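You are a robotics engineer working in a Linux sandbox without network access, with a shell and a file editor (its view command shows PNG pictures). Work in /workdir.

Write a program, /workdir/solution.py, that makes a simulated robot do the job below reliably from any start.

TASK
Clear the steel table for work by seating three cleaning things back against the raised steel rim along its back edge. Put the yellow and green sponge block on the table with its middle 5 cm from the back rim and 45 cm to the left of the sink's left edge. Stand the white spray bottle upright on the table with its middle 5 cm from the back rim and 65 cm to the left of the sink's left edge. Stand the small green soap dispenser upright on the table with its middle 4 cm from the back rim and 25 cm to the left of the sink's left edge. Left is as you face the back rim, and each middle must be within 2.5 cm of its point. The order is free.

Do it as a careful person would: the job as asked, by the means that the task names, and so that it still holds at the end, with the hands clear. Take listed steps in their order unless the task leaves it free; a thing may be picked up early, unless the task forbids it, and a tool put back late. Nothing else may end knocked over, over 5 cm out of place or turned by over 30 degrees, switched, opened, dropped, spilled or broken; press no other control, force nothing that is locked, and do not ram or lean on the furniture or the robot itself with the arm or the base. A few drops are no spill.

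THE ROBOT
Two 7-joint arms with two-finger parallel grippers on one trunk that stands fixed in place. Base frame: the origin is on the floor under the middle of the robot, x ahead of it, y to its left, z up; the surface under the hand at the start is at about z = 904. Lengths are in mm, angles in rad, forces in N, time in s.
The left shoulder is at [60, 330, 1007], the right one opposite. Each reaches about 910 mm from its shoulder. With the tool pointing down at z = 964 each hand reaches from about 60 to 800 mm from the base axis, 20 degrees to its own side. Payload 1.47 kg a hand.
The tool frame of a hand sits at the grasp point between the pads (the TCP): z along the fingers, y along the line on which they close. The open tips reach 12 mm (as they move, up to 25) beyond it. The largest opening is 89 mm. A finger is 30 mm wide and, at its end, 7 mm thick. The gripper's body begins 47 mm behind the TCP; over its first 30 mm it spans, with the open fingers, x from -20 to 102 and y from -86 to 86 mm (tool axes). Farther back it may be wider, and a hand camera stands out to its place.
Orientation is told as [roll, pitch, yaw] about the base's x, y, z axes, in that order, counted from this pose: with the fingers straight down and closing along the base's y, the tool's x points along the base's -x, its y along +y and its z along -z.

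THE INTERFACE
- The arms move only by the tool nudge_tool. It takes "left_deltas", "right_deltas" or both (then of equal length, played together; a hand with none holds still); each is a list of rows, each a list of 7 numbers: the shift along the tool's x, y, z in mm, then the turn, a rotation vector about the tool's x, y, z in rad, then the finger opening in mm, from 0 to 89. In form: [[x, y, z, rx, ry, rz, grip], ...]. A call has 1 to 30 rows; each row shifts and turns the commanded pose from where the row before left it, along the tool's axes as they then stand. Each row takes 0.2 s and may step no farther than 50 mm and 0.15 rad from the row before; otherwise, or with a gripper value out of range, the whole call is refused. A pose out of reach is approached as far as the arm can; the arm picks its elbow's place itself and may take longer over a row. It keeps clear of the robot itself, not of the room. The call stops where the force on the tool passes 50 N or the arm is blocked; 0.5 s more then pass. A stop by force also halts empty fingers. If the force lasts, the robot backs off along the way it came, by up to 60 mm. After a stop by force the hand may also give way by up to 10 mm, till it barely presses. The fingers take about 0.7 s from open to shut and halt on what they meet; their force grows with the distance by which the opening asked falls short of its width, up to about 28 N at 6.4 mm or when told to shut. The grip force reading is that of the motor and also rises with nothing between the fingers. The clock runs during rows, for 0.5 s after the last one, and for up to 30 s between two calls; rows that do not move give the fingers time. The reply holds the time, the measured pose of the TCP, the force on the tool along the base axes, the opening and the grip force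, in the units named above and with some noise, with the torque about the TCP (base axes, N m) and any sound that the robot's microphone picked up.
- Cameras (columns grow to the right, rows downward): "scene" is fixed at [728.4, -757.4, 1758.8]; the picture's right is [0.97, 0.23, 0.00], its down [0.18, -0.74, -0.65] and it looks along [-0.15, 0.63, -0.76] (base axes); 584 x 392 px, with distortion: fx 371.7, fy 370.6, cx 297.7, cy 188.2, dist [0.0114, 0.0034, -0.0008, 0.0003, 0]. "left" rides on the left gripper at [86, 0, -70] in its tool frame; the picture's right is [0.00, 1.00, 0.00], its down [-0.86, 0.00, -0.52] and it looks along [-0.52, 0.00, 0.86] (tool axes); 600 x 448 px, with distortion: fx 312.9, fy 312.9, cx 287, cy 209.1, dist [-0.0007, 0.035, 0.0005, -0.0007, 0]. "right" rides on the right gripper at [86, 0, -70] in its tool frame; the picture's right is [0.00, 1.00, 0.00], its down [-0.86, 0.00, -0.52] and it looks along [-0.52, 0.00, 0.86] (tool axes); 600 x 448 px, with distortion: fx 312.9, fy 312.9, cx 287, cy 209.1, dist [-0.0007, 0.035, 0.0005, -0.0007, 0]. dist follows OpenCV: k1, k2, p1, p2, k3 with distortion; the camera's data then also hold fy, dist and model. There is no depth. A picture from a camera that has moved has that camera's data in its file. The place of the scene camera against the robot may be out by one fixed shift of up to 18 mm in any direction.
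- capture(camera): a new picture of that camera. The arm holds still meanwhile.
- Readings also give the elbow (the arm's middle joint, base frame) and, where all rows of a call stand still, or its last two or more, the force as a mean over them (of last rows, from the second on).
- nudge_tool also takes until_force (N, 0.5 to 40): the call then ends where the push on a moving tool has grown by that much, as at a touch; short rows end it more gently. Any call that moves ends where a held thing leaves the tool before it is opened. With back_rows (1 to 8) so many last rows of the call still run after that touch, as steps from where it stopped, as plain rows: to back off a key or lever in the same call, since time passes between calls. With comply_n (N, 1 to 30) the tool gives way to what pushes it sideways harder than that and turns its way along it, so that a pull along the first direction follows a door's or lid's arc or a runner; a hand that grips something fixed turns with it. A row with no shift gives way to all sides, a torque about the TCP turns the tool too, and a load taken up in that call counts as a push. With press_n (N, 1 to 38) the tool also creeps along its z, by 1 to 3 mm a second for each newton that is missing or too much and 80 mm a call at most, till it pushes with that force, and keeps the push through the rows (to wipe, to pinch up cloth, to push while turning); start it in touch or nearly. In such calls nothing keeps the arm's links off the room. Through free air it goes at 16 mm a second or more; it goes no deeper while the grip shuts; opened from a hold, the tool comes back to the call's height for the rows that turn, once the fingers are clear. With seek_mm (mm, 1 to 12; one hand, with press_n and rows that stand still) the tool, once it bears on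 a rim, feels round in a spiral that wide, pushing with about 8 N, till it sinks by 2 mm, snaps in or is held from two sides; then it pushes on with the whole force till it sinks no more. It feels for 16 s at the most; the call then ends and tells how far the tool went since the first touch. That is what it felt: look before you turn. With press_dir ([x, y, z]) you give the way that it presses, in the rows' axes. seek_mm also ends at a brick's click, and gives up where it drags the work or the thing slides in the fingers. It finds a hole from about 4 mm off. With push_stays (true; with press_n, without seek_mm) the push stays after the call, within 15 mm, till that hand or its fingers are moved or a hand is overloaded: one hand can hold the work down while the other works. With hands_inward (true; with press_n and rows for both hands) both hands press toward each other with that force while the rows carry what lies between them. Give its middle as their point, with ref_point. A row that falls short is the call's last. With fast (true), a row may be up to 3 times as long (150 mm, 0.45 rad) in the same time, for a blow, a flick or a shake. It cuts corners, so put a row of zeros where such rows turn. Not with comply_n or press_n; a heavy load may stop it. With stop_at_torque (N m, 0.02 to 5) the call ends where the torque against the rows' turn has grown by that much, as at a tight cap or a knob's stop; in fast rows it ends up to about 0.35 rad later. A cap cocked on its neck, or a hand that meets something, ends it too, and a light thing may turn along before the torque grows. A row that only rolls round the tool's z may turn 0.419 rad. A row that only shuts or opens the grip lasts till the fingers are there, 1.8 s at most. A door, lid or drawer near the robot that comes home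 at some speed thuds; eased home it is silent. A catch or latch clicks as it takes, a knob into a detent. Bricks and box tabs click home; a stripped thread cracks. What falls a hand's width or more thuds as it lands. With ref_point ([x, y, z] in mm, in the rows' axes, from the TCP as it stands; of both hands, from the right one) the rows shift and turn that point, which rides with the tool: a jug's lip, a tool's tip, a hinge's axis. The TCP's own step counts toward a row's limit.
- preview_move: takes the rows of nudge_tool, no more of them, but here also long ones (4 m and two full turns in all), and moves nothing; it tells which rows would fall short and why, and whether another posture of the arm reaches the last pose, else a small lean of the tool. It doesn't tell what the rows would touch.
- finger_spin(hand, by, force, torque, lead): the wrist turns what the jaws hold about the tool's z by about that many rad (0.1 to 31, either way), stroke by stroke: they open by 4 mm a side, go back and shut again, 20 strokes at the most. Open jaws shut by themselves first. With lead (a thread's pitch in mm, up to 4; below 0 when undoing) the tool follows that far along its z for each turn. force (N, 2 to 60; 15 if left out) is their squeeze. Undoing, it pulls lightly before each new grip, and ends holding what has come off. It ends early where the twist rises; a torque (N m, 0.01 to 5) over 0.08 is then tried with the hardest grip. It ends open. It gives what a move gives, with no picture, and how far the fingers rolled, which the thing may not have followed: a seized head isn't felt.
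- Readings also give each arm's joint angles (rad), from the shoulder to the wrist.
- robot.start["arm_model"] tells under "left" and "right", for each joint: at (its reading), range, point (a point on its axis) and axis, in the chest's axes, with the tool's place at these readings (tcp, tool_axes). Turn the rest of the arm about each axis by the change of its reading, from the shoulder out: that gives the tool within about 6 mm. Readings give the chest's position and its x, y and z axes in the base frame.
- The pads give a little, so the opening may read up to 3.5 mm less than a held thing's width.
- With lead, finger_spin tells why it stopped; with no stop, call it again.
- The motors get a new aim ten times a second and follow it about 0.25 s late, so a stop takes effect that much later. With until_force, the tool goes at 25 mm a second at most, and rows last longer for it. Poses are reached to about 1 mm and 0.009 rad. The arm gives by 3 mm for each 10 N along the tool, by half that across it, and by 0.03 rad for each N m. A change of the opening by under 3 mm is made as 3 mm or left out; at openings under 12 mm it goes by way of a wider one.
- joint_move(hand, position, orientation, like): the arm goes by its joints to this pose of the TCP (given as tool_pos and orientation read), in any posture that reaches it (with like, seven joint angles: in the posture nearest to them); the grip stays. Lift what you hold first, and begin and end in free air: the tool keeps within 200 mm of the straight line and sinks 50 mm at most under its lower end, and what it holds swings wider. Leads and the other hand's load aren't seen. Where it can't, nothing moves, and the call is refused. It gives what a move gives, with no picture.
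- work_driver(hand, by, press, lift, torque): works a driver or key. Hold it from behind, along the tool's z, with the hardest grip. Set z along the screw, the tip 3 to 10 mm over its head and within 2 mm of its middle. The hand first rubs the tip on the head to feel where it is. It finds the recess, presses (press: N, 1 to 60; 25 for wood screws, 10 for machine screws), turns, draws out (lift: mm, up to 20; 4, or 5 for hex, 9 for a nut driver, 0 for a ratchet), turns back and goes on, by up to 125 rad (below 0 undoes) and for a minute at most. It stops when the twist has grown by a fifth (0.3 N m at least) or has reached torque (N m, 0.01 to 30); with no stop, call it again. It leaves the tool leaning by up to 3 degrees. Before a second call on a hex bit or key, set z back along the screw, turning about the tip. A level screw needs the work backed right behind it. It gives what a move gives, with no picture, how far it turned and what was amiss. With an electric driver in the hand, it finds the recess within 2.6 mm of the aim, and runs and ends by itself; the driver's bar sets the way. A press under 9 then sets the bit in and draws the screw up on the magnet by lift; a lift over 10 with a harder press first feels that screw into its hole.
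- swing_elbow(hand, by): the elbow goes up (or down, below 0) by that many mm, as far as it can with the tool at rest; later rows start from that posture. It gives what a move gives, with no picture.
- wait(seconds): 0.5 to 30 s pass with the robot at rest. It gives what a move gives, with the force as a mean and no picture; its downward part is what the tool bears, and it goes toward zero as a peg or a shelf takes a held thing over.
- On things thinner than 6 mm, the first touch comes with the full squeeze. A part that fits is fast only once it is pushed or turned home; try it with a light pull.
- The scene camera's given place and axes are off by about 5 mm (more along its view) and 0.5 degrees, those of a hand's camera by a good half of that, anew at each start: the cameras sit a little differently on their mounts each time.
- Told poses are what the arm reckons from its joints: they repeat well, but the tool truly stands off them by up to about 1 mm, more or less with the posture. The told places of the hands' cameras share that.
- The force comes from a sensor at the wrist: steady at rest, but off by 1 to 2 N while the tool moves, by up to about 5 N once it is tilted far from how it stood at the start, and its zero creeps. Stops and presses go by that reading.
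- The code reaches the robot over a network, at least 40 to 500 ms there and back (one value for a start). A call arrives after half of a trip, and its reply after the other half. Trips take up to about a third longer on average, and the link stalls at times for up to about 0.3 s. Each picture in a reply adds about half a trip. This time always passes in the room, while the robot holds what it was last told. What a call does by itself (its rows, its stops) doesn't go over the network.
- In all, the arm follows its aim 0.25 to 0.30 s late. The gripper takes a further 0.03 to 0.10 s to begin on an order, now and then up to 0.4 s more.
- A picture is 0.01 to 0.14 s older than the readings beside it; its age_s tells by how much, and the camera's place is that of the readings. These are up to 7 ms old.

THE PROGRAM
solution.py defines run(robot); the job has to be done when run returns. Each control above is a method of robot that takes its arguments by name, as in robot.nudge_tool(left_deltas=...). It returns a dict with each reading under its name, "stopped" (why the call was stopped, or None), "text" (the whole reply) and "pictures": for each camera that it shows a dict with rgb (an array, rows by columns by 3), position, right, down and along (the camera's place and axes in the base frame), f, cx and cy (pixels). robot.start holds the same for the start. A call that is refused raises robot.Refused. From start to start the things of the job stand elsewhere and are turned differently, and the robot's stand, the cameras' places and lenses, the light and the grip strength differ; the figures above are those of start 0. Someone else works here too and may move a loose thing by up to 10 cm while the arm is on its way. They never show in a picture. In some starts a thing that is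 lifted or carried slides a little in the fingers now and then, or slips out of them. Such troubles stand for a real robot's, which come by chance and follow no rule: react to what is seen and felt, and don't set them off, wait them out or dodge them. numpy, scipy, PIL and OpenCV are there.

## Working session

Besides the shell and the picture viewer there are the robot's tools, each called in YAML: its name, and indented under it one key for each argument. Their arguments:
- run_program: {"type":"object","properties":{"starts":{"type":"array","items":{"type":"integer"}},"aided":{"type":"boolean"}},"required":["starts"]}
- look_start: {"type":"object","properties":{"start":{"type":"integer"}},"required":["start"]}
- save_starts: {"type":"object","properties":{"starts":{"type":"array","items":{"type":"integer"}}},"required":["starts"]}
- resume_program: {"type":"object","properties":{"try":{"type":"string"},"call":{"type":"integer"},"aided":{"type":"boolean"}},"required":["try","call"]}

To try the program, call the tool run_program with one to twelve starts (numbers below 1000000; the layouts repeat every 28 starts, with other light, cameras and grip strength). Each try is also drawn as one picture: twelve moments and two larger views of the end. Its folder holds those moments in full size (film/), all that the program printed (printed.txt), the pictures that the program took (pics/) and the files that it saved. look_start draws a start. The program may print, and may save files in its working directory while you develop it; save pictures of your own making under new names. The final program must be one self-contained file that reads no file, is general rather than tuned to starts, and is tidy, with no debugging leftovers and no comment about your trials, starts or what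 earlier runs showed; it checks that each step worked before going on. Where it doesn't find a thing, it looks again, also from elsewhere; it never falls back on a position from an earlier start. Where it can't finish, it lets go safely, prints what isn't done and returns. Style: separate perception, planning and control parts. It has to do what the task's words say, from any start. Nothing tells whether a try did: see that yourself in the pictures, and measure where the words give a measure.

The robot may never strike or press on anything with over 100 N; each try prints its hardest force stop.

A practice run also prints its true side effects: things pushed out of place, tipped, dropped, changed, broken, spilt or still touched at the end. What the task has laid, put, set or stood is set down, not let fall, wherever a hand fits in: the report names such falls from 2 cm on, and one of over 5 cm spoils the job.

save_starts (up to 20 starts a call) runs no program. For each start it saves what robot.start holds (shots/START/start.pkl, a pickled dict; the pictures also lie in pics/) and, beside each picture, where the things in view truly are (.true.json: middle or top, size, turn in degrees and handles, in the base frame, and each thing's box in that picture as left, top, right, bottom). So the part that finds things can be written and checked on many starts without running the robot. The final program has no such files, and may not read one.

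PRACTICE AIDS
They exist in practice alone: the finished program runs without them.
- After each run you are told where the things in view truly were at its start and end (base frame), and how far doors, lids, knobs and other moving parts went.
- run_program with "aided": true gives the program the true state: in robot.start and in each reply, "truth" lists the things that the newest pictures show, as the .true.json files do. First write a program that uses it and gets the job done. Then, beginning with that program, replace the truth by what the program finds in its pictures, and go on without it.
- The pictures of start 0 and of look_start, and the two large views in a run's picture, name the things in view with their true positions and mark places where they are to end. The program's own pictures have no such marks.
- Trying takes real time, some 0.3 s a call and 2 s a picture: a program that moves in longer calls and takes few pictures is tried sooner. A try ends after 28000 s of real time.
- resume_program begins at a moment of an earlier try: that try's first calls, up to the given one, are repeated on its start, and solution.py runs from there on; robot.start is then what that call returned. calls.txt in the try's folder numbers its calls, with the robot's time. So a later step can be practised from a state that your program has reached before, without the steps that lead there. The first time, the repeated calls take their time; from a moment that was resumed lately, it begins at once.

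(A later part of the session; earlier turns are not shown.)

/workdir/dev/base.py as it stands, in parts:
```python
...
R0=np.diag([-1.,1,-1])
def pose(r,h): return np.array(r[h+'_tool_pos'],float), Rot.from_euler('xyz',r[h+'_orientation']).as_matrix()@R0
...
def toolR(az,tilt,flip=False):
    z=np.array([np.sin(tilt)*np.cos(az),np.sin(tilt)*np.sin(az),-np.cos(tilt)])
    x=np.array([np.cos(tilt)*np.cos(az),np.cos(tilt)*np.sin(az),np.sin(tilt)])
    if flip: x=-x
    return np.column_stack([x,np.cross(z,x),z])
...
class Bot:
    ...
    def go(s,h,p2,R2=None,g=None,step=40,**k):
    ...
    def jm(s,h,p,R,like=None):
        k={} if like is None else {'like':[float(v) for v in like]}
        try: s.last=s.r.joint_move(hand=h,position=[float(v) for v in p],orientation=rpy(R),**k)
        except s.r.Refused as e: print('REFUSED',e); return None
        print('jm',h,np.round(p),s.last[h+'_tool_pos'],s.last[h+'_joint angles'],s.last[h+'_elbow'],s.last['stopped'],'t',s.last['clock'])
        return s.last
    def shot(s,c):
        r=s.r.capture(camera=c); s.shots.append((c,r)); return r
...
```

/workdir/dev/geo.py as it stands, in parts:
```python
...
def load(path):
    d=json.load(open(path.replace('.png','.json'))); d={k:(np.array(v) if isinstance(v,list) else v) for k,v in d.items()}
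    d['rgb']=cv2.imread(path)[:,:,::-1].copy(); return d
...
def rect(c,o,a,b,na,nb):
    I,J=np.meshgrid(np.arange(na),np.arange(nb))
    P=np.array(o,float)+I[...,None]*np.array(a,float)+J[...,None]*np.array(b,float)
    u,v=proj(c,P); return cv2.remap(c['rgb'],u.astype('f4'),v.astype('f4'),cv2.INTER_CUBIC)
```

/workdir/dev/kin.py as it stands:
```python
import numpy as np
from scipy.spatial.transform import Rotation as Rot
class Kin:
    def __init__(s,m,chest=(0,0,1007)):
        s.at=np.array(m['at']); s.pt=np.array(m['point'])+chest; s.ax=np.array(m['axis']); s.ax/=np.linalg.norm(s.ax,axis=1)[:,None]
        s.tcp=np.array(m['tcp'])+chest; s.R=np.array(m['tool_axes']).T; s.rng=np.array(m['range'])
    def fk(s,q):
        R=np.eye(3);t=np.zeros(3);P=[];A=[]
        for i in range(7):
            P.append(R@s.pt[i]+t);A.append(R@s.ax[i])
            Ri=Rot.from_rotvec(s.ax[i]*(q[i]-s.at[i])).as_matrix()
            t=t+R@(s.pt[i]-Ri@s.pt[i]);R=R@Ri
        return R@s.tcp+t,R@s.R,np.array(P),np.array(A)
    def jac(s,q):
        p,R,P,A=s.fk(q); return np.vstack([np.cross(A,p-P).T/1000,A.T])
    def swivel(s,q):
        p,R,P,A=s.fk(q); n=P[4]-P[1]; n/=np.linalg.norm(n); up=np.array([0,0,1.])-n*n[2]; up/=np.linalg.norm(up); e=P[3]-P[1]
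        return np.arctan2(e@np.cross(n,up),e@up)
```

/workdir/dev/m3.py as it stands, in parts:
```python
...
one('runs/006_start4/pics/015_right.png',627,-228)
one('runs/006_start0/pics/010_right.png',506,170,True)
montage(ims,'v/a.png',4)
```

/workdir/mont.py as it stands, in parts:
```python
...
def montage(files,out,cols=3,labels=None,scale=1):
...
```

run_program:
  starts: [21]

```text
start 21: the program ran to its end; ended at 81 s after 68 calls; force stops 0; side effects: none; picture: runs/007_start21/film.png
truly, at the start (base frame, mm): sponge middle [601.0, -54.0, 920.0]; steel table top top [490.0, -70.0, 904.0], turned -90.0 degrees; spray bottle middle [576.0, 369.0, 1039.0], turned -90.0 degrees; soap dispenser middle [367.0, -80.0, 972.0], turned -90.0 degrees; soap dispenser pump middle [367.0, -70.0, 1062.0], slid to -0.0 (shut 0.0, open 13.0); spray bottle trigger middle [576.0, 405.0, 1129.0], turned to -0.0 degrees (shut 0.0, open 20.0); red jar lid middle [398.0, 421.0, 907.0], turned -90.0 degrees
truly, at the end (base frame, mm): sponge middle [601.0, -54.0, 920.0]; steel table top top [490.0, -70.0, 904.0], turned -90.0 degrees; spray bottle middle [576.0, 369.0, 1039.0], turned -90.0 degrees; soap dispenser middle [367.0, -80.0, 972.0], turned -90.0 degrees; soap dispenser pump middle [367.0, -70.0, 1062.0], slid to -0.0 (shut 0.0, open 13.0); spray bottle trigger middle [576.0, 405.0, 1129.0], turned to -0.0 degrees (shut 0.0, open 20.0); can opener crank middle [3.0, 493.0, 1017.0], turned to 0.0 degrees (shut 0.0, open 360.0); red jar lid middle [398.0, 421.0, 907.0], turned -90.0 degrees; can opener head middle [95.0, 493.0, 917.0], slid to -0.0 (shut 0.0, open 100.0)
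truly, parts that move: soap dispenser pump slides from 0 (shut) to 13 (open) mm: -0 at the start, -0 to -0 on the way, -0 at the end; spray bottle trigger turns from 0 (shut) to 20 (open) degrees: -0 at the start, -0 to -0 on the way, -0 at the end; can opener crank turns from 0 (shut) to 360 (open) degrees: 0 at the start, 0 to 0 on the way, 0 at the end; can opener head slides from 0 (shut) to 100 (open) mm: -0 at the start, -0 to -0 on the way, -0 at the end
left -> [ 300  500 1300] err [-0.5  0.9 -0.4] rot None [1.358, -0.805, -0.621, 1.218, -0.745, 2.477, -2.876] [51.9, 514.1, 1241.0] F [0.2, -0.7, 0.5] 88.7 t 2.6
right -> [ 350 -300 1300] err [ 0.1  0.1 -0.3] rot None [0.805, -0.349, -0.431, 1.318, -0.168, 2.138, -2.838] [37.0, -385.1, 1299.0] F [0.3, 0.2, 0.1] 88.7 t 4.3
jm right [ 350 -300 1300] [349.6, -299.7, 1300.0] [0.049, -0.304, 0.035, 1.326, 0.012, 2.117, 0.089] [23.0, -330.1, 1301.9] None t 8.4
clock: 70.4
left_tool_pos: [299.4, 500.5, 1299.4]
left_orientation: [0.0, -0.002, 0.0]
left_force: [-0.3, 0.5, -0.1]
left_moment: [-0.07, -0.04, 0.0]
left_opening: 88.7
left_finger_force: 0.1
left_joint angles: [1.356, -0.801, -0.621, 1.222, -0.747, 2.477, -2.876]
left_elbow: [51.0, 513.0, 1241.1]
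right_tool_pos: [549.7, -249.2, 1249.0]
right_orientation: [0.003, 0.867, -2.791]
right_force: [-1.3, 1.6, 1.1]
right_moment: [-0.18, 0.0, -0.2]
right_opening: 88.7
right_finger_force: 0.1
right_joint angles: [-1.066, -0.735, 0.716, 2.0, 1.093, 1.108, -0.874]
right_elbow: [10.1, -167.1, 1250.9]
chest position: [0.3, 0.1, 1006.9]
chest axes: [[1.0, 0.0001, 0.0], [-0.0001, 1.0, -0.0001], [0.0, 0.0001, 1.0]]
```

```bash
cd /workdir; cat > dev/m4.py <<'E'
import sys,glob,pickle; sys.path[:0]=['dev','.']
from kin import *
np.set_printoptions(precision=2,suppress=True,linewidth=200)
m,log=pickle.load(open(glob.glob('runs/007_start21/log.pkl')[0],'rb'))
K=Kin(m['right']); 
for h in m:
    p,R,P,A=Kin(m[h]).fk(np.zeros(7)); print(h,p,R.round(3).tolist(),P.round(1).tolist(),A.round(3).tolist())
qp=None
for l in log:
    if l is None: print(); continue
    q=np.array(l[3]); p,R,P,A=K.fk(q)
    ns=0
    if qp is not None:
        n=np.linalg.svd(K.jac((q+qp)/2))[2][-1]; n*=np.sign(K.swivel(q+n*1e-3)-K.swivel(q)); ns=n@(q-qp)
    print(np.round(l[1]),q,'fkerr %.1f'%np.linalg.norm(p-l[1]),'sw %.1f'%np.degrees(K.swivel(q)),'null %.3f'%ns,l[5],l[6] or '')
    qp=q
E
python3 dev/m4.py
```

```text
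left [ -40.93  330.12 1889.22] [[-1.0, 0.0, 0.0], [-0.0, -1.0, 0.0], [0.0, 0.0, 1.0]] [[60.0, 330.0, 1007.0], [60.0, 330.0, 1007.0], [60.1, 330.0, 1300.0], [112.6, 330.0, 1300.0], [35.1, 330.0, 1642.4], [35.1, 330.0, 1642.4], [-40.9, 330.1, 1739.4]] [[0.0, 0.0, -1.0], [0.0, 1.0, 0.0], [-0.0, 0.0, -1.0], [0.0, 1.0, -0.0], [-0.0, -0.0, -1.0], [-0.0, 1.0, -0.0], [-0.0, -0.0, -1.0]]
right [ -41.26 -330.09 1889.21] [[-1.0, 0.0, -0.0], [-0.0, -1.0, -0.0], [-0.0, -0.0, 1.0]] [[60.0, -330.0, 1007.0], [60.0, -330.0, 1007.0], [60.0, -330.0, 1300.0], [112.4, -330.0, 1300.0], [34.9, -330.0, 1642.5], [34.9, -330.0, 1642.5], [-41.2, -330.1, 1739.4]] [[0.0, 0.0, 1.0], [-0.0, 1.0, 0.0], [0.0, 0.0, 1.0], [-0.0, 1.0, 0.0], [-0.0, -0.0, 1.0], [-0.0, 1.0, 0.0], [-0.0, -0.0, 1.0]]
[ 383. -292. 1292.] [ 0.06 -0.36  0.03  1.45  0.03  1.91  0.04] fkerr 0.7 sw -1.6 null 0.000 9.4 
[ 417. -284. 1283.] [ 0.07 -0.41  0.02  1.59  0.05  1.68 -0.01] fkerr 0.4 sw -0.9 null 0.000 10.4 
[ 450. -275. 1275.] [ 0.05 -0.46  0.03  1.73  0.09  1.44 -0.07] fkerr 0.7 sw -1.8 null -0.043 11.5 
[ 483. -267. 1266.] [ 0.08 -0.49  0.01  1.87  0.12  1.2  -0.14] fkerr 0.8 sw -0.8 null 0.002 12.5 
[ 517. -258. 1258.] [ 0.11 -0.49 -0.01  1.99  0.17  0.94 -0.24] fkerr 0.5 sw 0.5 null 0.001 13.7 
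[ 550. -250. 1249.] [ 0.17 -0.46 -0.05  2.08  0.25  0.69 -0.36] fkerr 0.5 sw 2.1 null 0.001 14.8 

[ 550. -250. 1249.] [ 0.17 -0.46 -0.05  2.08  0.25  0.69 -0.36] fkerr 0.5 sw 2.0 null -0.001 16.4 
[ 550. -250. 1249.] [ 0.17 -0.46 -0.05  2.08  0.25  0.69 -0.36] fkerr 0.6 sw 2.0 null 0.000 18.0 
[ 550. -250. 1249.] [ 0.17 -0.46 -0.05  2.08  0.25  0.69 -0.36] fkerr 0.6 sw 2.0 null 0.000 19.7 

[ 594. -228. 1249.] [ 0.2  -0.34 -0.04  2.03  0.29  0.53 -0.37] fkerr 0.2 sw 1.0 null 0.001 20.9 
[ 640. -206. 1250.] [ 0.23 -0.2  -0.03  1.96  0.34  0.39 -0.4 ] fkerr 0.3 sw 0.5 null 0.001 22.1 
[ 684. -183. 1251.] [ 0.27 -0.06 -0.03  1.85  0.41  0.26 -0.45] fkerr 0.8 sw 0.1 null 0.000 23.1 
[ 728. -161. 1251.] [ 0.28  0.1  -0.    1.72  0.51  0.16 -0.53] fkerr 1.1 sw -0.0 null 0.004 24.3 
[ 750. -150. 1252.] [ 0.28  0.18  0.01  1.63  0.53  0.12 -0.55] fkerr 1.0 sw 0.2 null -0.005 25.9 

[ 729. -142. 1243.] [ 0.16  0.13  0.14  1.66  0.78  0.25 -0.87] fkerr 1.1 sw 1.2 null 0.024 27.8 
[ 708. -135. 1236.] [ 0.1   0.09  0.15  1.68  0.89  0.43 -1.06] fkerr 0.9 sw 0.9 null 0.007 29.0 
[ 686. -128. 1229.] [ 0.07  0.06  0.15  1.68  0.92  0.61 -1.17] fkerr 1.0 sw 0.6 null 0.001 30.0 
[ 664. -122. 1221.] [ 0.05  0.05  0.13  1.66  0.93  0.79 -1.25] fkerr 0.3 sw 0.5 null 0.000 31.0 
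[ 644. -114. 1213.] [ 0.03  0.06  0.12  1.63  0.92  0.96 -1.32] fkerr 0.4 sw 0.5 null 0.000 32.1 
[ 622. -107. 1206.] [ 0.02  0.09  0.12  1.57  0.88  1.14 -1.37] fkerr 0.6 sw 0.8 null -0.000 33.1 
[ 601.  -99. 1198.] [ 0.01  0.12  0.12  1.51  0.85  1.29 -1.42] fkerr 0.5 sw 1.1 null -0.000 34.2 

[ 555.  -77. 1199.] [ 0.03 -0.01  0.14  1.66  0.86  1.27 -1.43] fkerr 0.3 sw -0.0 null -0.001 35.4 
[ 511.  -56. 1200.] [ 0.06 -0.12  0.17  1.77  0.88  1.27 -1.43] fkerr 1.1 sw -1.5 null 0.002 36.4 
[ 466.  -34. 1199.] [ 0.09 -0.22  0.19  1.88  0.91  1.26 -1.42] fkerr 1.1 sw -3.4 null 0.003 37.4 
[ 422.  -12. 1200.] [ 0.12 -0.32  0.22  1.97  0.93  1.25 -1.41] fkerr 0.3 sw -5.9 null 0.004 38.6 
[ 400.   -1. 1200.] [ 0.14 -0.37  0.24  2.01  0.94  1.25 -1.4 ] fkerr 0.4 sw -7.4 null 0.005 39.5 

[ 418.  -32. 1207.] [ 0.1  -0.42  0.22  2.05  0.93  1.2  -1.32] fkerr 1.0 sw -8.1 null 0.004 40.5 
[ 437.  -63. 1213.] [ 0.05 -0.47  0.21  2.07  0.9   1.14 -1.24] fkerr 0.3 sw -8.7 null 0.007 41.6 
[ 456.  -94. 1220.] [ 0.01 -0.5   0.2   2.09  0.87  1.09 -1.15] fkerr 0.5 sw -9.1 null 0.008 42.6 
[ 476. -125. 1226.] [-0.08 -0.52  0.23  2.1   0.85  1.03 -1.07] fkerr 0.3 sw -11.1 null -0.039 43.6 
[ 494. -156. 1233.] [-0.14 -0.53  0.24  2.1   0.8   0.97 -0.96] fkerr 0.8 sw -11.9 null 0.008 44.7 
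[ 514. -186. 1239.] [-0.2  -0.53  0.27  2.09  0.74  0.9  -0.85] fkerr 0.5 sw -13.1 null 0.008 45.9 
[ 532. -218. 1245.] [-0.27 -0.51  0.3   2.07  0.67  0.84 -0.73] fkerr 0.2 sw -14.2 null 0.008 46.9 
[ 552. -249. 1251.] [-0.35 -0.49  0.34  2.04  0.6   0.78 -0.59] fkerr 0.5 sw -15.0 null 0.009 48.0 

[ 536. -264. 1246.] [-0.45 -0.59  0.41  2.12  0.56  0.75 -0.45] fkerr 0.2 sw -22.2 null -0.028 49.0 
[ 521. -278. 1240.] [-0.53 -0.68  0.46  2.19  0.5   0.73 -0.29] fkerr 0.5 sw -29.6 null 0.008 50.0 
[ 505. -294. 1236.] [-0.61 -0.78  0.51  2.23  0.45  0.74 -0.14] fkerr 1.0 sw -37.7 null 0.009 51.1 
[ 491. -309. 1230.] [-0.69 -0.86  0.56  2.26  0.41  0.78  0.  ] fkerr 0.7 sw -45.8 null 0.008 52.1 
[ 475. -324. 1226.] [-0.78 -0.94  0.6   2.27  0.37  0.84  0.14] fkerr 0.6 sw -53.8 null 0.007 53.2 
[ 460. -340. 1220.] [-0.87 -1.02  0.64  2.28  0.35  0.89  0.25] fkerr 0.7 sw -62.5 null -0.022 54.2 
[ 445. -355. 1216.] [-0.95 -1.08  0.67  2.28  0.31  0.96  0.37] fkerr 1.0 sw -68.8 null 0.008 55.2 
[ 430. -370. 1210.] [-1.02 -1.13  0.69  2.27  0.27  1.03  0.47] fkerr 0.5 sw -74.2 null 0.007 56.3 
[ 415. -385. 1205.] [-1.11 -1.18  0.72  2.25  0.25  1.11  0.56] fkerr 0.6 sw -79.2 null -0.015 57.3 
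[ 399. -400. 1200.] [-1.18 -1.2   0.74  2.23  0.22  1.18  0.66] fkerr 0.6 sw -82.2 null 0.009 58.5 

[ 415. -385. 1205.] [-1.1  -1.17  0.72  2.25  0.24  1.11  0.57] fkerr 0.9 sw -78.4 null 0.007 59.6 
[ 430. -370. 1210.] [-1.03 -1.13  0.7   2.26  0.28  1.04  0.47] fkerr 0.5 sw -74.7 null -0.017 60.6 
[ 445. -355. 1215.] [-0.95 -1.08  0.67  2.27  0.31  0.97  0.37] fkerr 0.6 sw -69.0 null 0.007 61.6 
[ 460. -340. 1220.] [-0.87 -1.02  0.64  2.28  0.34  0.9   0.26] fkerr 0.3 sw -62.2 null 0.008 62.7 
[ 474. -324. 1224.] [-0.78 -0.94  0.6   2.27  0.37  0.84  0.14] fkerr 0.8 sw -54.2 null 0.007 63.7 
[ 490. -310. 1229.] [-0.71 -0.87  0.56  2.26  0.42  0.78  0.  ] fkerr 0.7 sw -46.6 null -0.024 64.8 
[ 505. -295. 1235.] [-0.62 -0.78  0.52  2.23  0.45  0.75 -0.13] fkerr 0.6 sw -38.0 null 0.008 65.8 
[ 520. -279. 1239.] [-0.52 -0.68  0.46  2.19  0.49  0.73 -0.28] fkerr 0.8 sw -29.5 null 0.009 66.8 
[ 535. -265. 1244.] [-0.43 -0.59  0.39  2.13  0.54  0.74 -0.44] fkerr 0.5 sw -21.3 null 0.008 67.9 
[ 550. -249. 1249.] [-0.34 -0.49  0.33  2.05  0.59  0.78 -0.59] fkerr 0.9 sw -15.0 null 0.010 68.9 

[ 550. -249. 1249.] [-1.07 -0.73  0.72  2.    1.09  1.11 -0.87] fkerr 0.7 sw -47.6 null -1.083 70.4 

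[ 595. -227. 1250.] [-1.13 -0.66  0.87  1.94  1.18  0.96 -0.89] fkerr 0.7 sw -44.5 null -0.013 71.5 
[ 639. -206. 1250.] [-1.23 -0.58  1.06  1.87  1.24  0.8  -0.91] fkerr 0.5 sw -40.9 null -0.004 72.5 
[ 684. -183. 1250.] [-1.4  -0.48  1.33  1.77  1.28  0.62 -0.94] fkerr 0.4 sw -35.2 null 0.032 73.5 
[ 728. -160. 1251.] [-1.68 -0.51  1.63  1.62  1.41  0.54 -1.  ] fkerr 1.0 sw -35.7 null 0.001 74.6 
[ 749. -149. 1250.] [-1.81 -0.56  1.74  1.54  1.49  0.52 -1.03] fkerr 0.3 sw -37.8 null 0.006 75.6 

[ 706. -171. 1250.] [-1.53 -0.46  1.49  1.7   1.32  0.55 -0.96] fkerr 0.4 sw -33.5 null 0.018 76.6 
[ 661. -194. 1250.] [-1.27 -0.5   1.18  1.83  1.22  0.66 -0.91] fkerr 0.2 sw -35.5 null 0.037 77.7 
[ 616. -216. 1250.] [-1.12 -0.59  0.94  1.92  1.16  0.83 -0.87] fkerr 0.3 sw -39.9 null 0.030 78.7 
[ 572. -239. 1250.] [-1.06 -0.68  0.78  1.98  1.11  1.   -0.87] fkerr 0.9 sw -44.3 null -0.016 79.8 
[ 550. -250. 1251.] [-1.02 -0.71  0.7   2.    1.07  1.08 -0.86] fkerr 0.5 sw -44.9 null 0.013 80.8 
```

```bash
cd /workdir; cat > dev/e4.py <<'E'
def run(robot):
    b=Bot(robot); d=np.radians; log=[]
    b.go('left',[300,450,1300]); b.go('right',[350,-300,1300])
    b.jm('right',[350,-300,1300],toolR(0,0),[0,-.4,0,1.4,0,2,0])
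    b.jm('left',[350,350,1300],toolR(0,0),[0,-.4,0,1.4,0,2,0])
    b.go('left',[550,130,1300],toolR(d(-90),d(100)))
    def s(): log.append((b.shot('left')['pictures']['left'],b.last))
    b.go('right',[650,-250,1250],toolR(0,d(90))); s()
    b.go('right',[650,-250,1250],toolR(0,d(90))@Rot.from_rotvec([0,0,d(90)]).as_matrix()); s()
    b.go('right',[650,-100,1280],toolR(0,d(90))@Rot.from_rotvec([0,0,d(90)]).as_matrix()); s()
    b.go('right',[650,-100,1280],g=30); b.go('right',[650,-100,1280],g=30); s()
    b.go('right',[650,-100,1280],toolR(0,d(90))); s()
    b.go('right',[550,-330,1150],toolR(0,d(0)),g=89); s()
    b.go('left',[500,0,1400],toolR(d(-90),d(80)))
    b.go('right',[650,-300,1080],toolR(0,d(70)),g=89); s()
    pickle.dump((robot.start['arm_model'],log),open('log.pkl','wb'))
E
cat dev/base.py dev/e4.py > solution.py
```

```text
(no output)
```

run_program:
  starts: [21]
  aided: true

```text
start 21: the program ran to its end; ended at 36 s after 21 calls; force stops 0; side effects: none; picture: runs/008_start21/film.png
truly, at the start (base frame, mm): sponge middle [601.0, -54.0, 920.0]; steel table top top [490.0, -70.0, 904.0], turned -90.0 degrees; spray bottle middle [576.0, 369.0, 1039.0], turned -90.0 degrees; soap dispenser middle [367.0, -80.0, 972.0], turned -90.0 degrees; soap dispenser pump middle [367.0, -70.0, 1062.0], slid to -0.0 (shut 0.0, open 13.0); spray bottle trigger middle [576.0, 405.0, 1129.0], turned to -0.0 degrees (shut 0.0, open 20.0); red jar lid middle [398.0, 421.0, 907.0], turned -90.0 degrees
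truly, at the end (base frame, mm): sponge middle [601.0, -54.0, 920.0]; steel table top top [490.0, -70.0, 904.0], turned -90.0 degrees; spray bottle middle [576.0, 369.0, 1039.0], turned -90.0 degrees; soap dispenser middle [367.0, -80.0, 972.0], turned -90.0 degrees; soap dispenser pump middle [367.0, -70.0, 1062.0], slid to -0.0 (shut 0.0, open 13.0)
truly, parts that move: soap dispenser pump slides from 0 (shut) to 13 (open) mm: -0 at the start, -0 to -0 on the way, -0 at the end; spray bottle trigger turns from 0 (shut) to 20 (open) degrees: -0 at the start, -0 to -0 on the way, -0 at the end; can opener crank turns from 0 (shut) to 360 (open) degrees: 0 at the start, 0 to 0 on the way, 0 at the end; can opener head slides from 0 (shut) to 100 (open) mm: -0 at the start, -0 to -0 on the way, -0 at the end
left -> [ 300  450 1300] err [-1.   0.1  0. ] rot None [1.089, -0.674, -0.609, 1.33, -0.508, 2.321, -2.916] [16.9, 476.1, 1263.0] F [-0.1, -0.4, 0.5] 88.7 t 2.4
right -> [ 350 -300 1300] err [-0.1 -0.3 -0.4] rot None [0.803, -0.351, -0.431, 1.319, -0.168, 2.138, -2.838] [36.9, -385.0, 1299.0] F [0.1, 0.5, -0.1] 88.7 t 4.1
jm right [ 350 -300 1300] [350.1, -300.2, 1300.1] [0.038, -0.302, 0.042, 1.325, 0.014, 2.117, 0.089] [23.1, -329.2, 1302.0] None t 8.1
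jm left [ 350  350 1300] [350.1, 349.7, 1299.6] [0.014, -0.305, -0.052, 1.33, -0.019, 2.115, -0.047] [22.0, 333.1, 1302.0] None t 12.2
left -> [ 550  130 1300] err [0.3 0.3 0. ] rot 0.006 [0.499, 0.065, -0.637, 1.798, 1.738, 1.756, -1.822] [128.9, 327.9, 1297.0] F [-0.2, -0.1, 1.3] 88.7 t 16.2
right -> [ 650 -250 1250] err [-0.8  1.3 -1.2] rot 0.008 [-1.152, -0.349, 1.169, 2.272, -0.023, -0.557, 0.335] [71.0, -236.0, 1288.9] F [-1.4, 2.1, 1.4] 88.7 t 19.2
right -> [ 650 -250 1250] err [ 0.7 -0.2 -1.1] rot 0.01 [-0.665, -0.126, 0.895, 2.243, 0.398, -0.607, 1.349] [82.0, -295.0, 1302.0] F [-1.8, 1.2, 1.1] 88.7 t 22.4
right -> [ 650 -100 1280] err [ 1.  -0.3  0. ] rot 0.008 [-0.201, 0.389, 1.157, 1.667, 1.056, -1.047, 0.281] [197.9, -308.9, 1269.8] F [-1.6, 1.1, 1.4] 88.7 t 24.0
right -> [ 650 -100 1280] err [-0.5  0.4 -0.3] rot None [-0.204, 0.386, 1.161, 1.674, 1.054, -1.045, 0.288] [197.0, -309.0, 1270.9] F [-1.2, 1.4, 0.9] 29.6 t 25.5
right -> [ 650 -100 1280] err [-0.5  0.4 -0.3] rot None [-0.204, 0.386, 1.161, 1.674, 1.054, -1.045, 0.288] [197.1, -308.8, 1270.1] F [-1.2, 1.6, 1.1] 29.6 t 26.4
right -> [ 650 -100 1280] err [0.2 0.  0. ] rot 0.001 [-0.033, 0.279, 0.89, 1.695, 1.119, -0.939, -1.203] [174.0, -293.1, 1279.9] F [-1.3, 0.7, 1.9] 29.6 t 29.6
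right -> [ 550 -330 1150] err [28.9 66.9 38.1] rot 0.462 [-0.031, 0.689, 0.89, 0.466, 2.36, -1.672, -2.815] [273.1, -296.1, 1212.0] F [-0.8, 1.0, 0.4] 88.4 t 32.2
left -> [ 500    0 1400] err [ 0.5  0.5 -0.5] rot 0.007 [0.656, -0.021, -0.421, 1.443, 1.353, 1.363, -1.379] [106.0, 322.1, 1300.8] F [0.1, 0.0, 0.6] 88.7 t 34.0
right -> [ 650 -300 1080] err [-0.1 -0.5  0.7] rot 0.006 [-1.375, -0.433, 1.421, 2.114, 2.419, 0.183, -2.014] [87.8, -206.1, 1276.1] F [-1.5, 1.7, 1.2] 88.4 t 36.1
```

```bash
cd /workdir; cat > dev/m5.py <<'E'
import sys,glob,pickle; sys.path[:0]=['dev','.']
from kin import *; from geo import *; from base import pose; from mont import montage
m,log=pickle.load(open(sorted(glob.glob('runs/*_start21/log.pkl'))[-1],'rb'))
K=Kin(m['right']); ims=[]
def grid(c,o,a,b,ra,rb,s,step):
    im=rect(c,o+a*ra[0]+b*rb[0],a/s,b/s,int((ra[1]-ra[0])*s),int((rb[1]-rb[0])*s))[:,:,::-1].copy()
    im=(255*(im/255.)**0.7).astype('u1')
    for v in range(ra[0],ra[1],step):
        i=int((v-ra[0])*s); cv2.line(im,(i,0),(i,2000),(0,0,255) if v%100==0 else (200,160,160)); cv2.putText(im,str(v),(i-10,12),0,.35,(0,0,255))
    for v in range(rb[0],rb[1],step):
        i=int((v-rb[0])*s); cv2.line(im,(0,i),(2000,i),(0,0,255) if v%100==0 else (200,160,160)); cv2.putText(im,str(v),(2,i),0,.35,(0,0,255))
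    ims.append(im)
for k in (0,1):
    c,r=log[k]; p,R=pose(r,'right'); grid(c,p,-R[:,2],-R[:,0] if k==0 else R[:,1],(-40,400),(-140,140),1.9,20)
for k in (2,3,4):
    c,r=log[k]; p,R=pose(r,'right'); grid(c,p,-R[:,2],-R[:,0] if k==4 else R[:,1],(-40,180),(-120,40) if k==4 else (-100,40),3.6,10)
ims.append(cv2.resize(log[6][0]['rgb'][:,:,::-1],None,fx=1.2,fy=1.2))
montage(ims,'v/a.png',2)
E
python3 dev/m5.py
```

```text
(no output)
```

View /workdir/v/a.png

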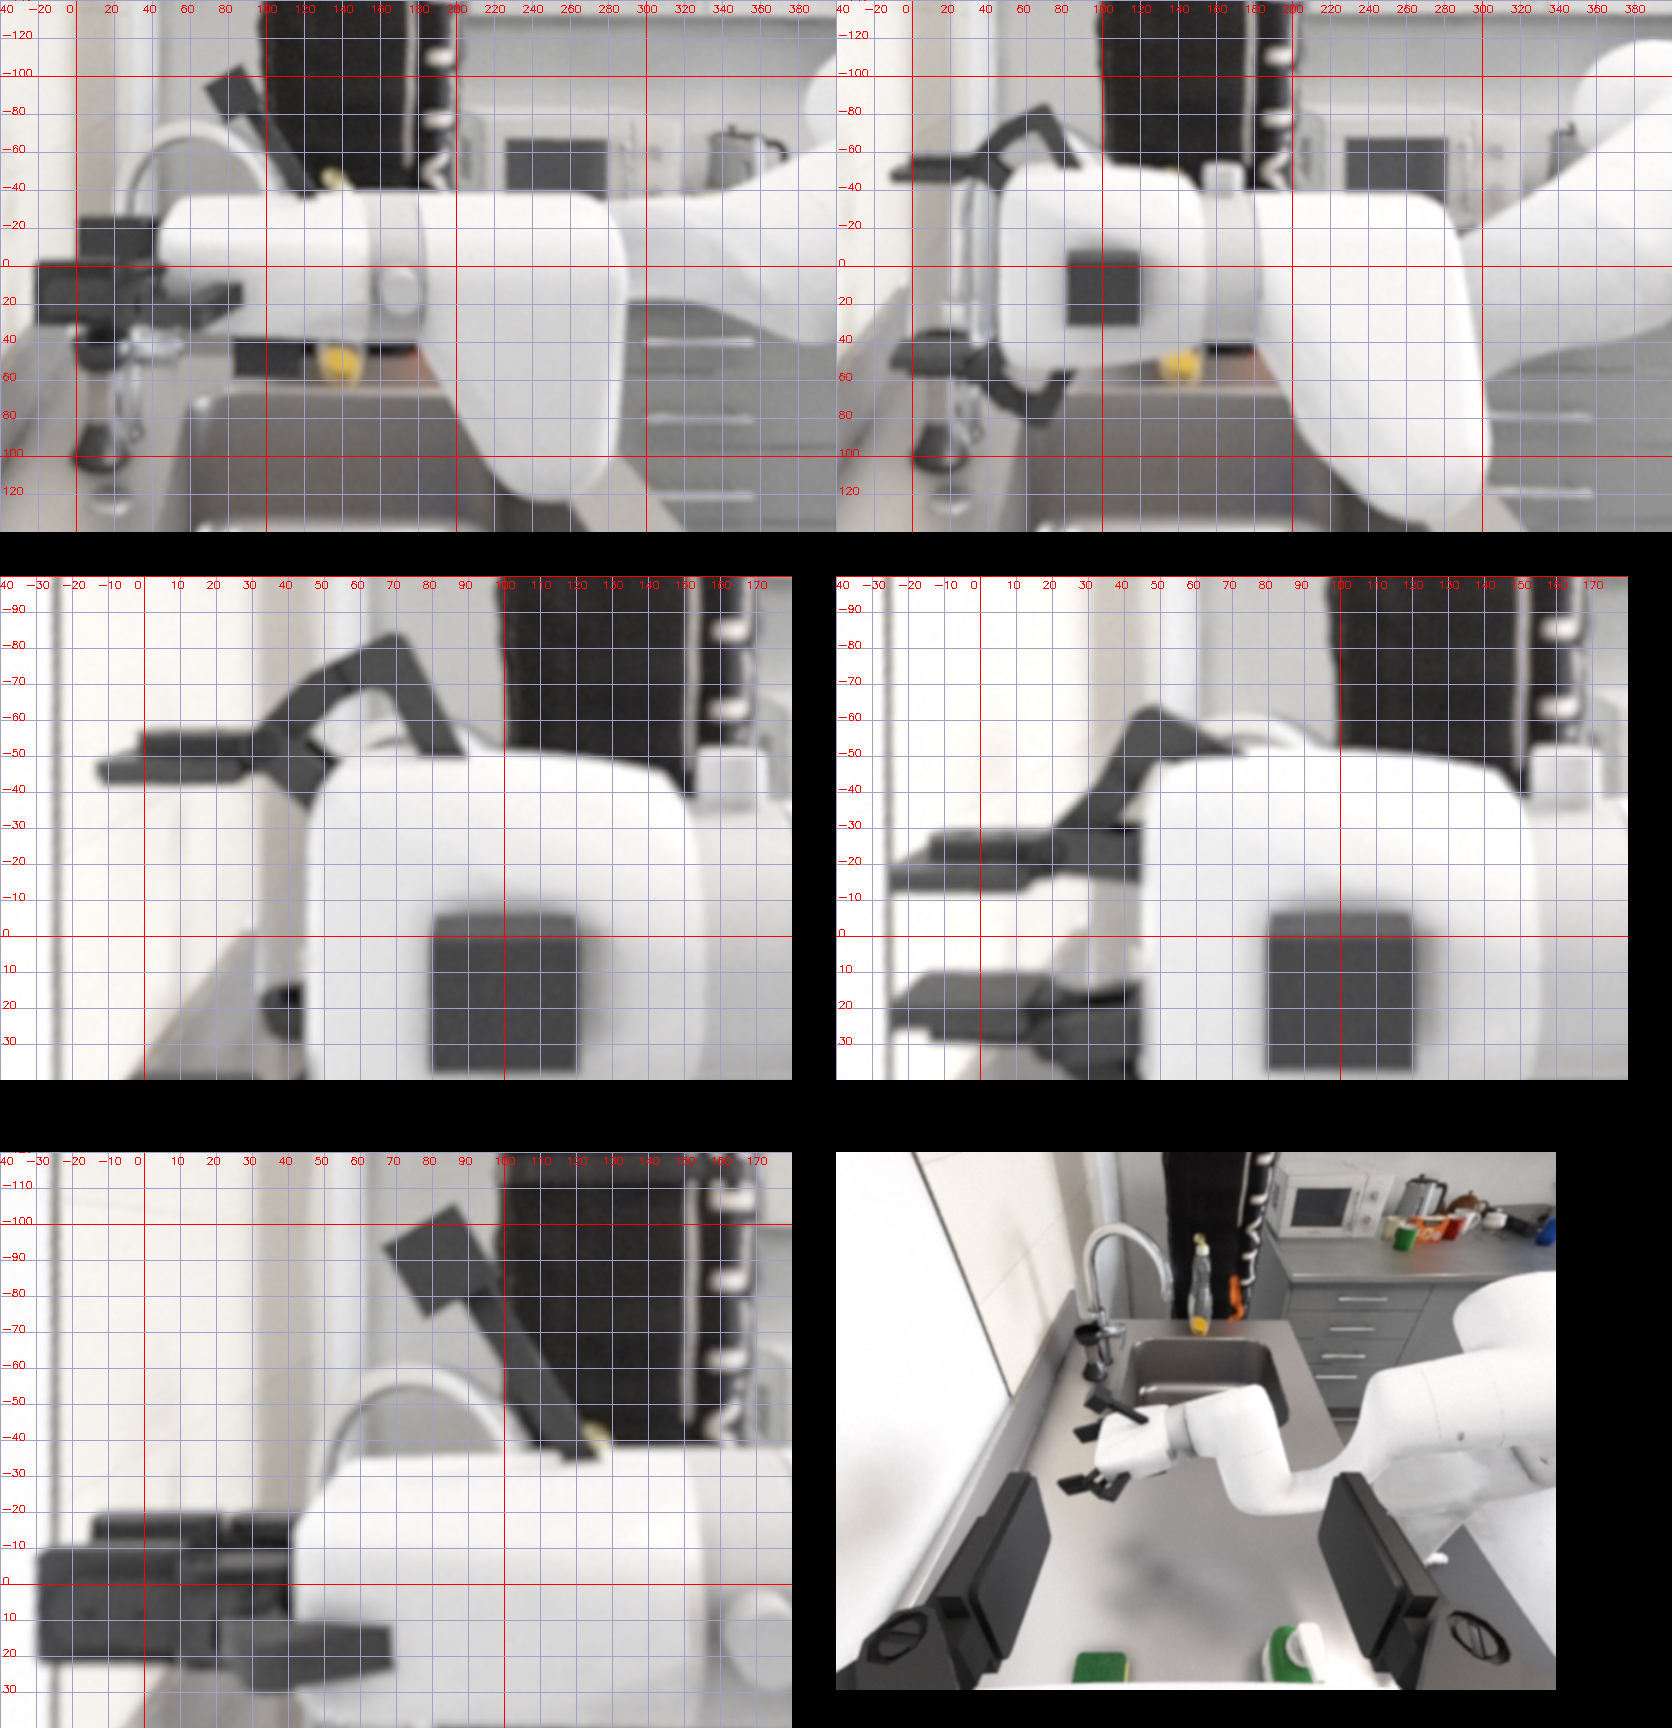

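```bash
cd /workdir; cat > dev/m6.py <<'E'
import sys,glob,pickle; sys.path[:0]=['dev','.']
from kin import *; from geo import *; from mont import montage
ims=[]
def grid(f,o,a,b,ra,rb,s,step=50):
    c=load(f) if isinstance(f,str) else f
    o,a,b=map(lambda v:np.array(v,float),(o,a,b))
    im=rect(c,o+a*ra[0]+b*rb[0],a/s,b/s,int((ra[1]-ra[0])*s),int((rb[1]-rb[0])*s))[:,:,::-1].copy()
    for v in range(ra[0],ra[1],step):
        i=int((v-ra[0])*s); cv2.line(im,(i,0),(i,2000),(0,0,255) if v%200==0 else (200,160,160)); cv2.putText(im,str(v),(i-10,12),0,.35,(0,0,255))
    for v in range(rb[0],rb[1],step):
        i=int((v-rb[0])*s); cv2.line(im,(0,i),(2000,i),(0,0,255) if v%200==0 else (200,160,160)); cv2.putText(im,str(v),(2,i),0,.35,(0,0,255))
    ims.append(im)
grid('shots/26/pics/000_scene.png',[830,-490,904],[0,1,0],[1,0,0],(700,1500),(-900,100),.7)
grid('shots/20/pics/000_scene.png',[830,-340,904],[0,1,0],[1,0,0],(700,1500),(-900,100),.7)
grid('shots/2/pics/000_scene.png',[930,-340,904],[0,1,0],[1,0,0],(700,1500),(-900,100),.7)
grid('runs/006_start0/pics/010_right.png',[880,-490+1033,904],[1,0,0],[0,0,-1],(-900,-400),(-300,100),1.1)
grid('runs/006_start0/pics/019_left.png',[880,-490-210,904],[1,0,0],[0,0,-1],(-400,100),(-450,50),1.1)
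grid('runs/005_start0/pics/008_right.png',[0,0,740],[0,1,0],[1,0,0],(-500,300),(-400,200),.7)
montage(ims,'v/a.png',3)
# rim top edge / wall: rays in the x-z plane
for f,pts in [('runs/005_start0/pics/012_right.png',[(287,128),(287,138),(287,183),(287,188)]),('runs/005_start0/pics/015_right.png',[(287,178),(287,196),(287,245),(287,251)]),('runs/005_start0/pics/017_right.png',[(287,170),(287,191),(287,253),(287,260)])]:
    c=load(f); print(c['position'],[(hit(c,*p,0,880)[2].round(),hit(c,*p,2,1004)[0].round(),hit(c,*p)[0].round()) for p in pts])
np.set_printoptions(precision=2,suppress=True,linewidth=200)
from base import toolR,R0
m,log=pickle.load(open('runs/007_start21/log.pkl','rb')); K=Kin(m['right'])
def track(q,p2,R2,n=20,lam=1e-4):
    p0,R0_,_,_=K.fk(q); rv=Rot.from_matrix(R2@R0_.T).as_rotvec()
    for t in np.linspace(0,1,n+1)[1:]:
        pt=p0+(p2-p0)*t; Rt=Rot.from_rotvec(rv*t).as_matrix()@R0_
        for k in range(3):
            p,R,_,_=K.fk(q); J=K.jac(q); e=np.r_[(pt-p)/1000,Rot.from_matrix(Rt@R.T).as_rotvec()]
            q=q+J.T@np.linalg.solve(J@J.T+lam*np.eye(6),e)
    return q
q=np.array(log[0][3])
for a,b in zip(log,log[1:]):
    if a is not None and b is None:
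        q=track(q,np.array(a[1]),Rot.from_euler('xyz',a[2]).as_matrix()@R0); print(q,np.array(a[3])); q=np.array(a[3])
print(track(np.array([-0.086,-0.572,0.131,2.539,-0.028,-0.03,0.106]),np.array([700,-300,1150.]),toolR(0,1.2)),[-1.763,-0.075,1.803,2.157,0.056,-0.232,0.026])
d=np.radians
print(track(np.array([0.038,-0.302,0.042,1.325,0.014,2.117,0.089]),np.array([650,-250,1250.]),toolR(0,d(90))),[-1.152,-0.349,1.169,2.272,-0.023,-0.557,0.335])
E
python3 dev/m6.py
```

```text
[ 514.9 -301.8 1308. ] [(np.float64(1025.0), np.float64(907.0), np.float64(1036.0)), (np.float64(1007.0), np.float64(884.0), np.float64(1005.0)), (np.float64(909.0), np.float64(793.0), np.float64(885.0)), (np.float64(896.0), np.float64(784.0), np.float64(873.0))]
[ 665.7 -300.4 1257.2] [(np.float64(1031.0), np.float64(906.0), np.float64(1000.0)), (np.float64(1003.0), np.float64(880.0), np.float64(964.0)), (np.float64(904.0), np.float64(819.0), np.float64(880.0)), (np.float64(888.0), np.float64(813.0), np.float64(871.0))]
[ 707.8 -298.1 1194.1] [(np.float64(1028.0), np.float64(905.0), np.float64(1008.0)), (np.float64(1004.0), np.float64(880.0), np.float64(971.0)), (np.float64(906.0), np.float64(822.0), np.float64(881.0)), (np.float64(892.0), np.float64(816.0), np.float64(873.0))]
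[ 0.2  -0.46 -0.07  2.08  0.23  0.68 -0.34] [ 0.17 -0.46 -0.05  2.08  0.25  0.69 -0.36]
[ 0.17 -0.46 -0.05  2.08  0.25  0.69 -0.36] [ 0.17 -0.46 -0.05  2.08  0.25  0.69 -0.36]
[ 0.27  0.19  0.02  1.63  0.53  0.12 -0.55] [ 0.28  0.18  0.01  1.63  0.53  0.12 -0.55]
[ 0.01  0.12  0.12  1.52  0.85  1.29 -1.42] [ 0.01  0.12  0.12  1.51  0.85  1.29 -1.42]
[ 0.13 -0.37  0.25  2.01  0.95  1.25 -1.4 ] [ 0.14 -0.37  0.24  2.01  0.94  1.25 -1.4 ]
[-0.36 -0.49  0.34  2.04  0.6   0.79 -0.6 ] [-0.35 -0.49  0.34  2.04  0.6   0.78 -0.59]
[-1.17 -1.2   0.74  2.24  0.2   1.18  0.67] [-1.18 -1.2   0.74  2.23  0.22  1.18  0.66]
[-0.35 -0.49  0.34  2.05  0.59  0.78 -0.59] [-0.34 -0.49  0.33  2.05  0.59  0.78 -0.59]
[-0.34 -0.49  0.33  2.06  0.59  0.78 -0.59] [-1.07 -0.73  0.72  2.    1.09  1.11 -0.87]
[-1.81 -0.54  1.75  1.54  1.48  0.5  -1.03] [-1.81 -0.56  1.74  1.54  1.49  0.52 -1.03]
[-1.04 -0.72  0.7   2.    1.08  1.09 -0.86] [-1.02 -0.71  0.7   2.    1.07  1.08 -0.86]
[-1.74 -0.07  1.79  2.16  0.07 -0.23  0.01] [-1.763, -0.075, 1.803, 2.157, 0.056, -0.232, 0.026]
[-1.2  -0.38  1.19  2.27 -0.07 -0.57  0.41] [-1.152, -0.349, 1.169, 2.272, -0.023, -0.557, 0.335]
```

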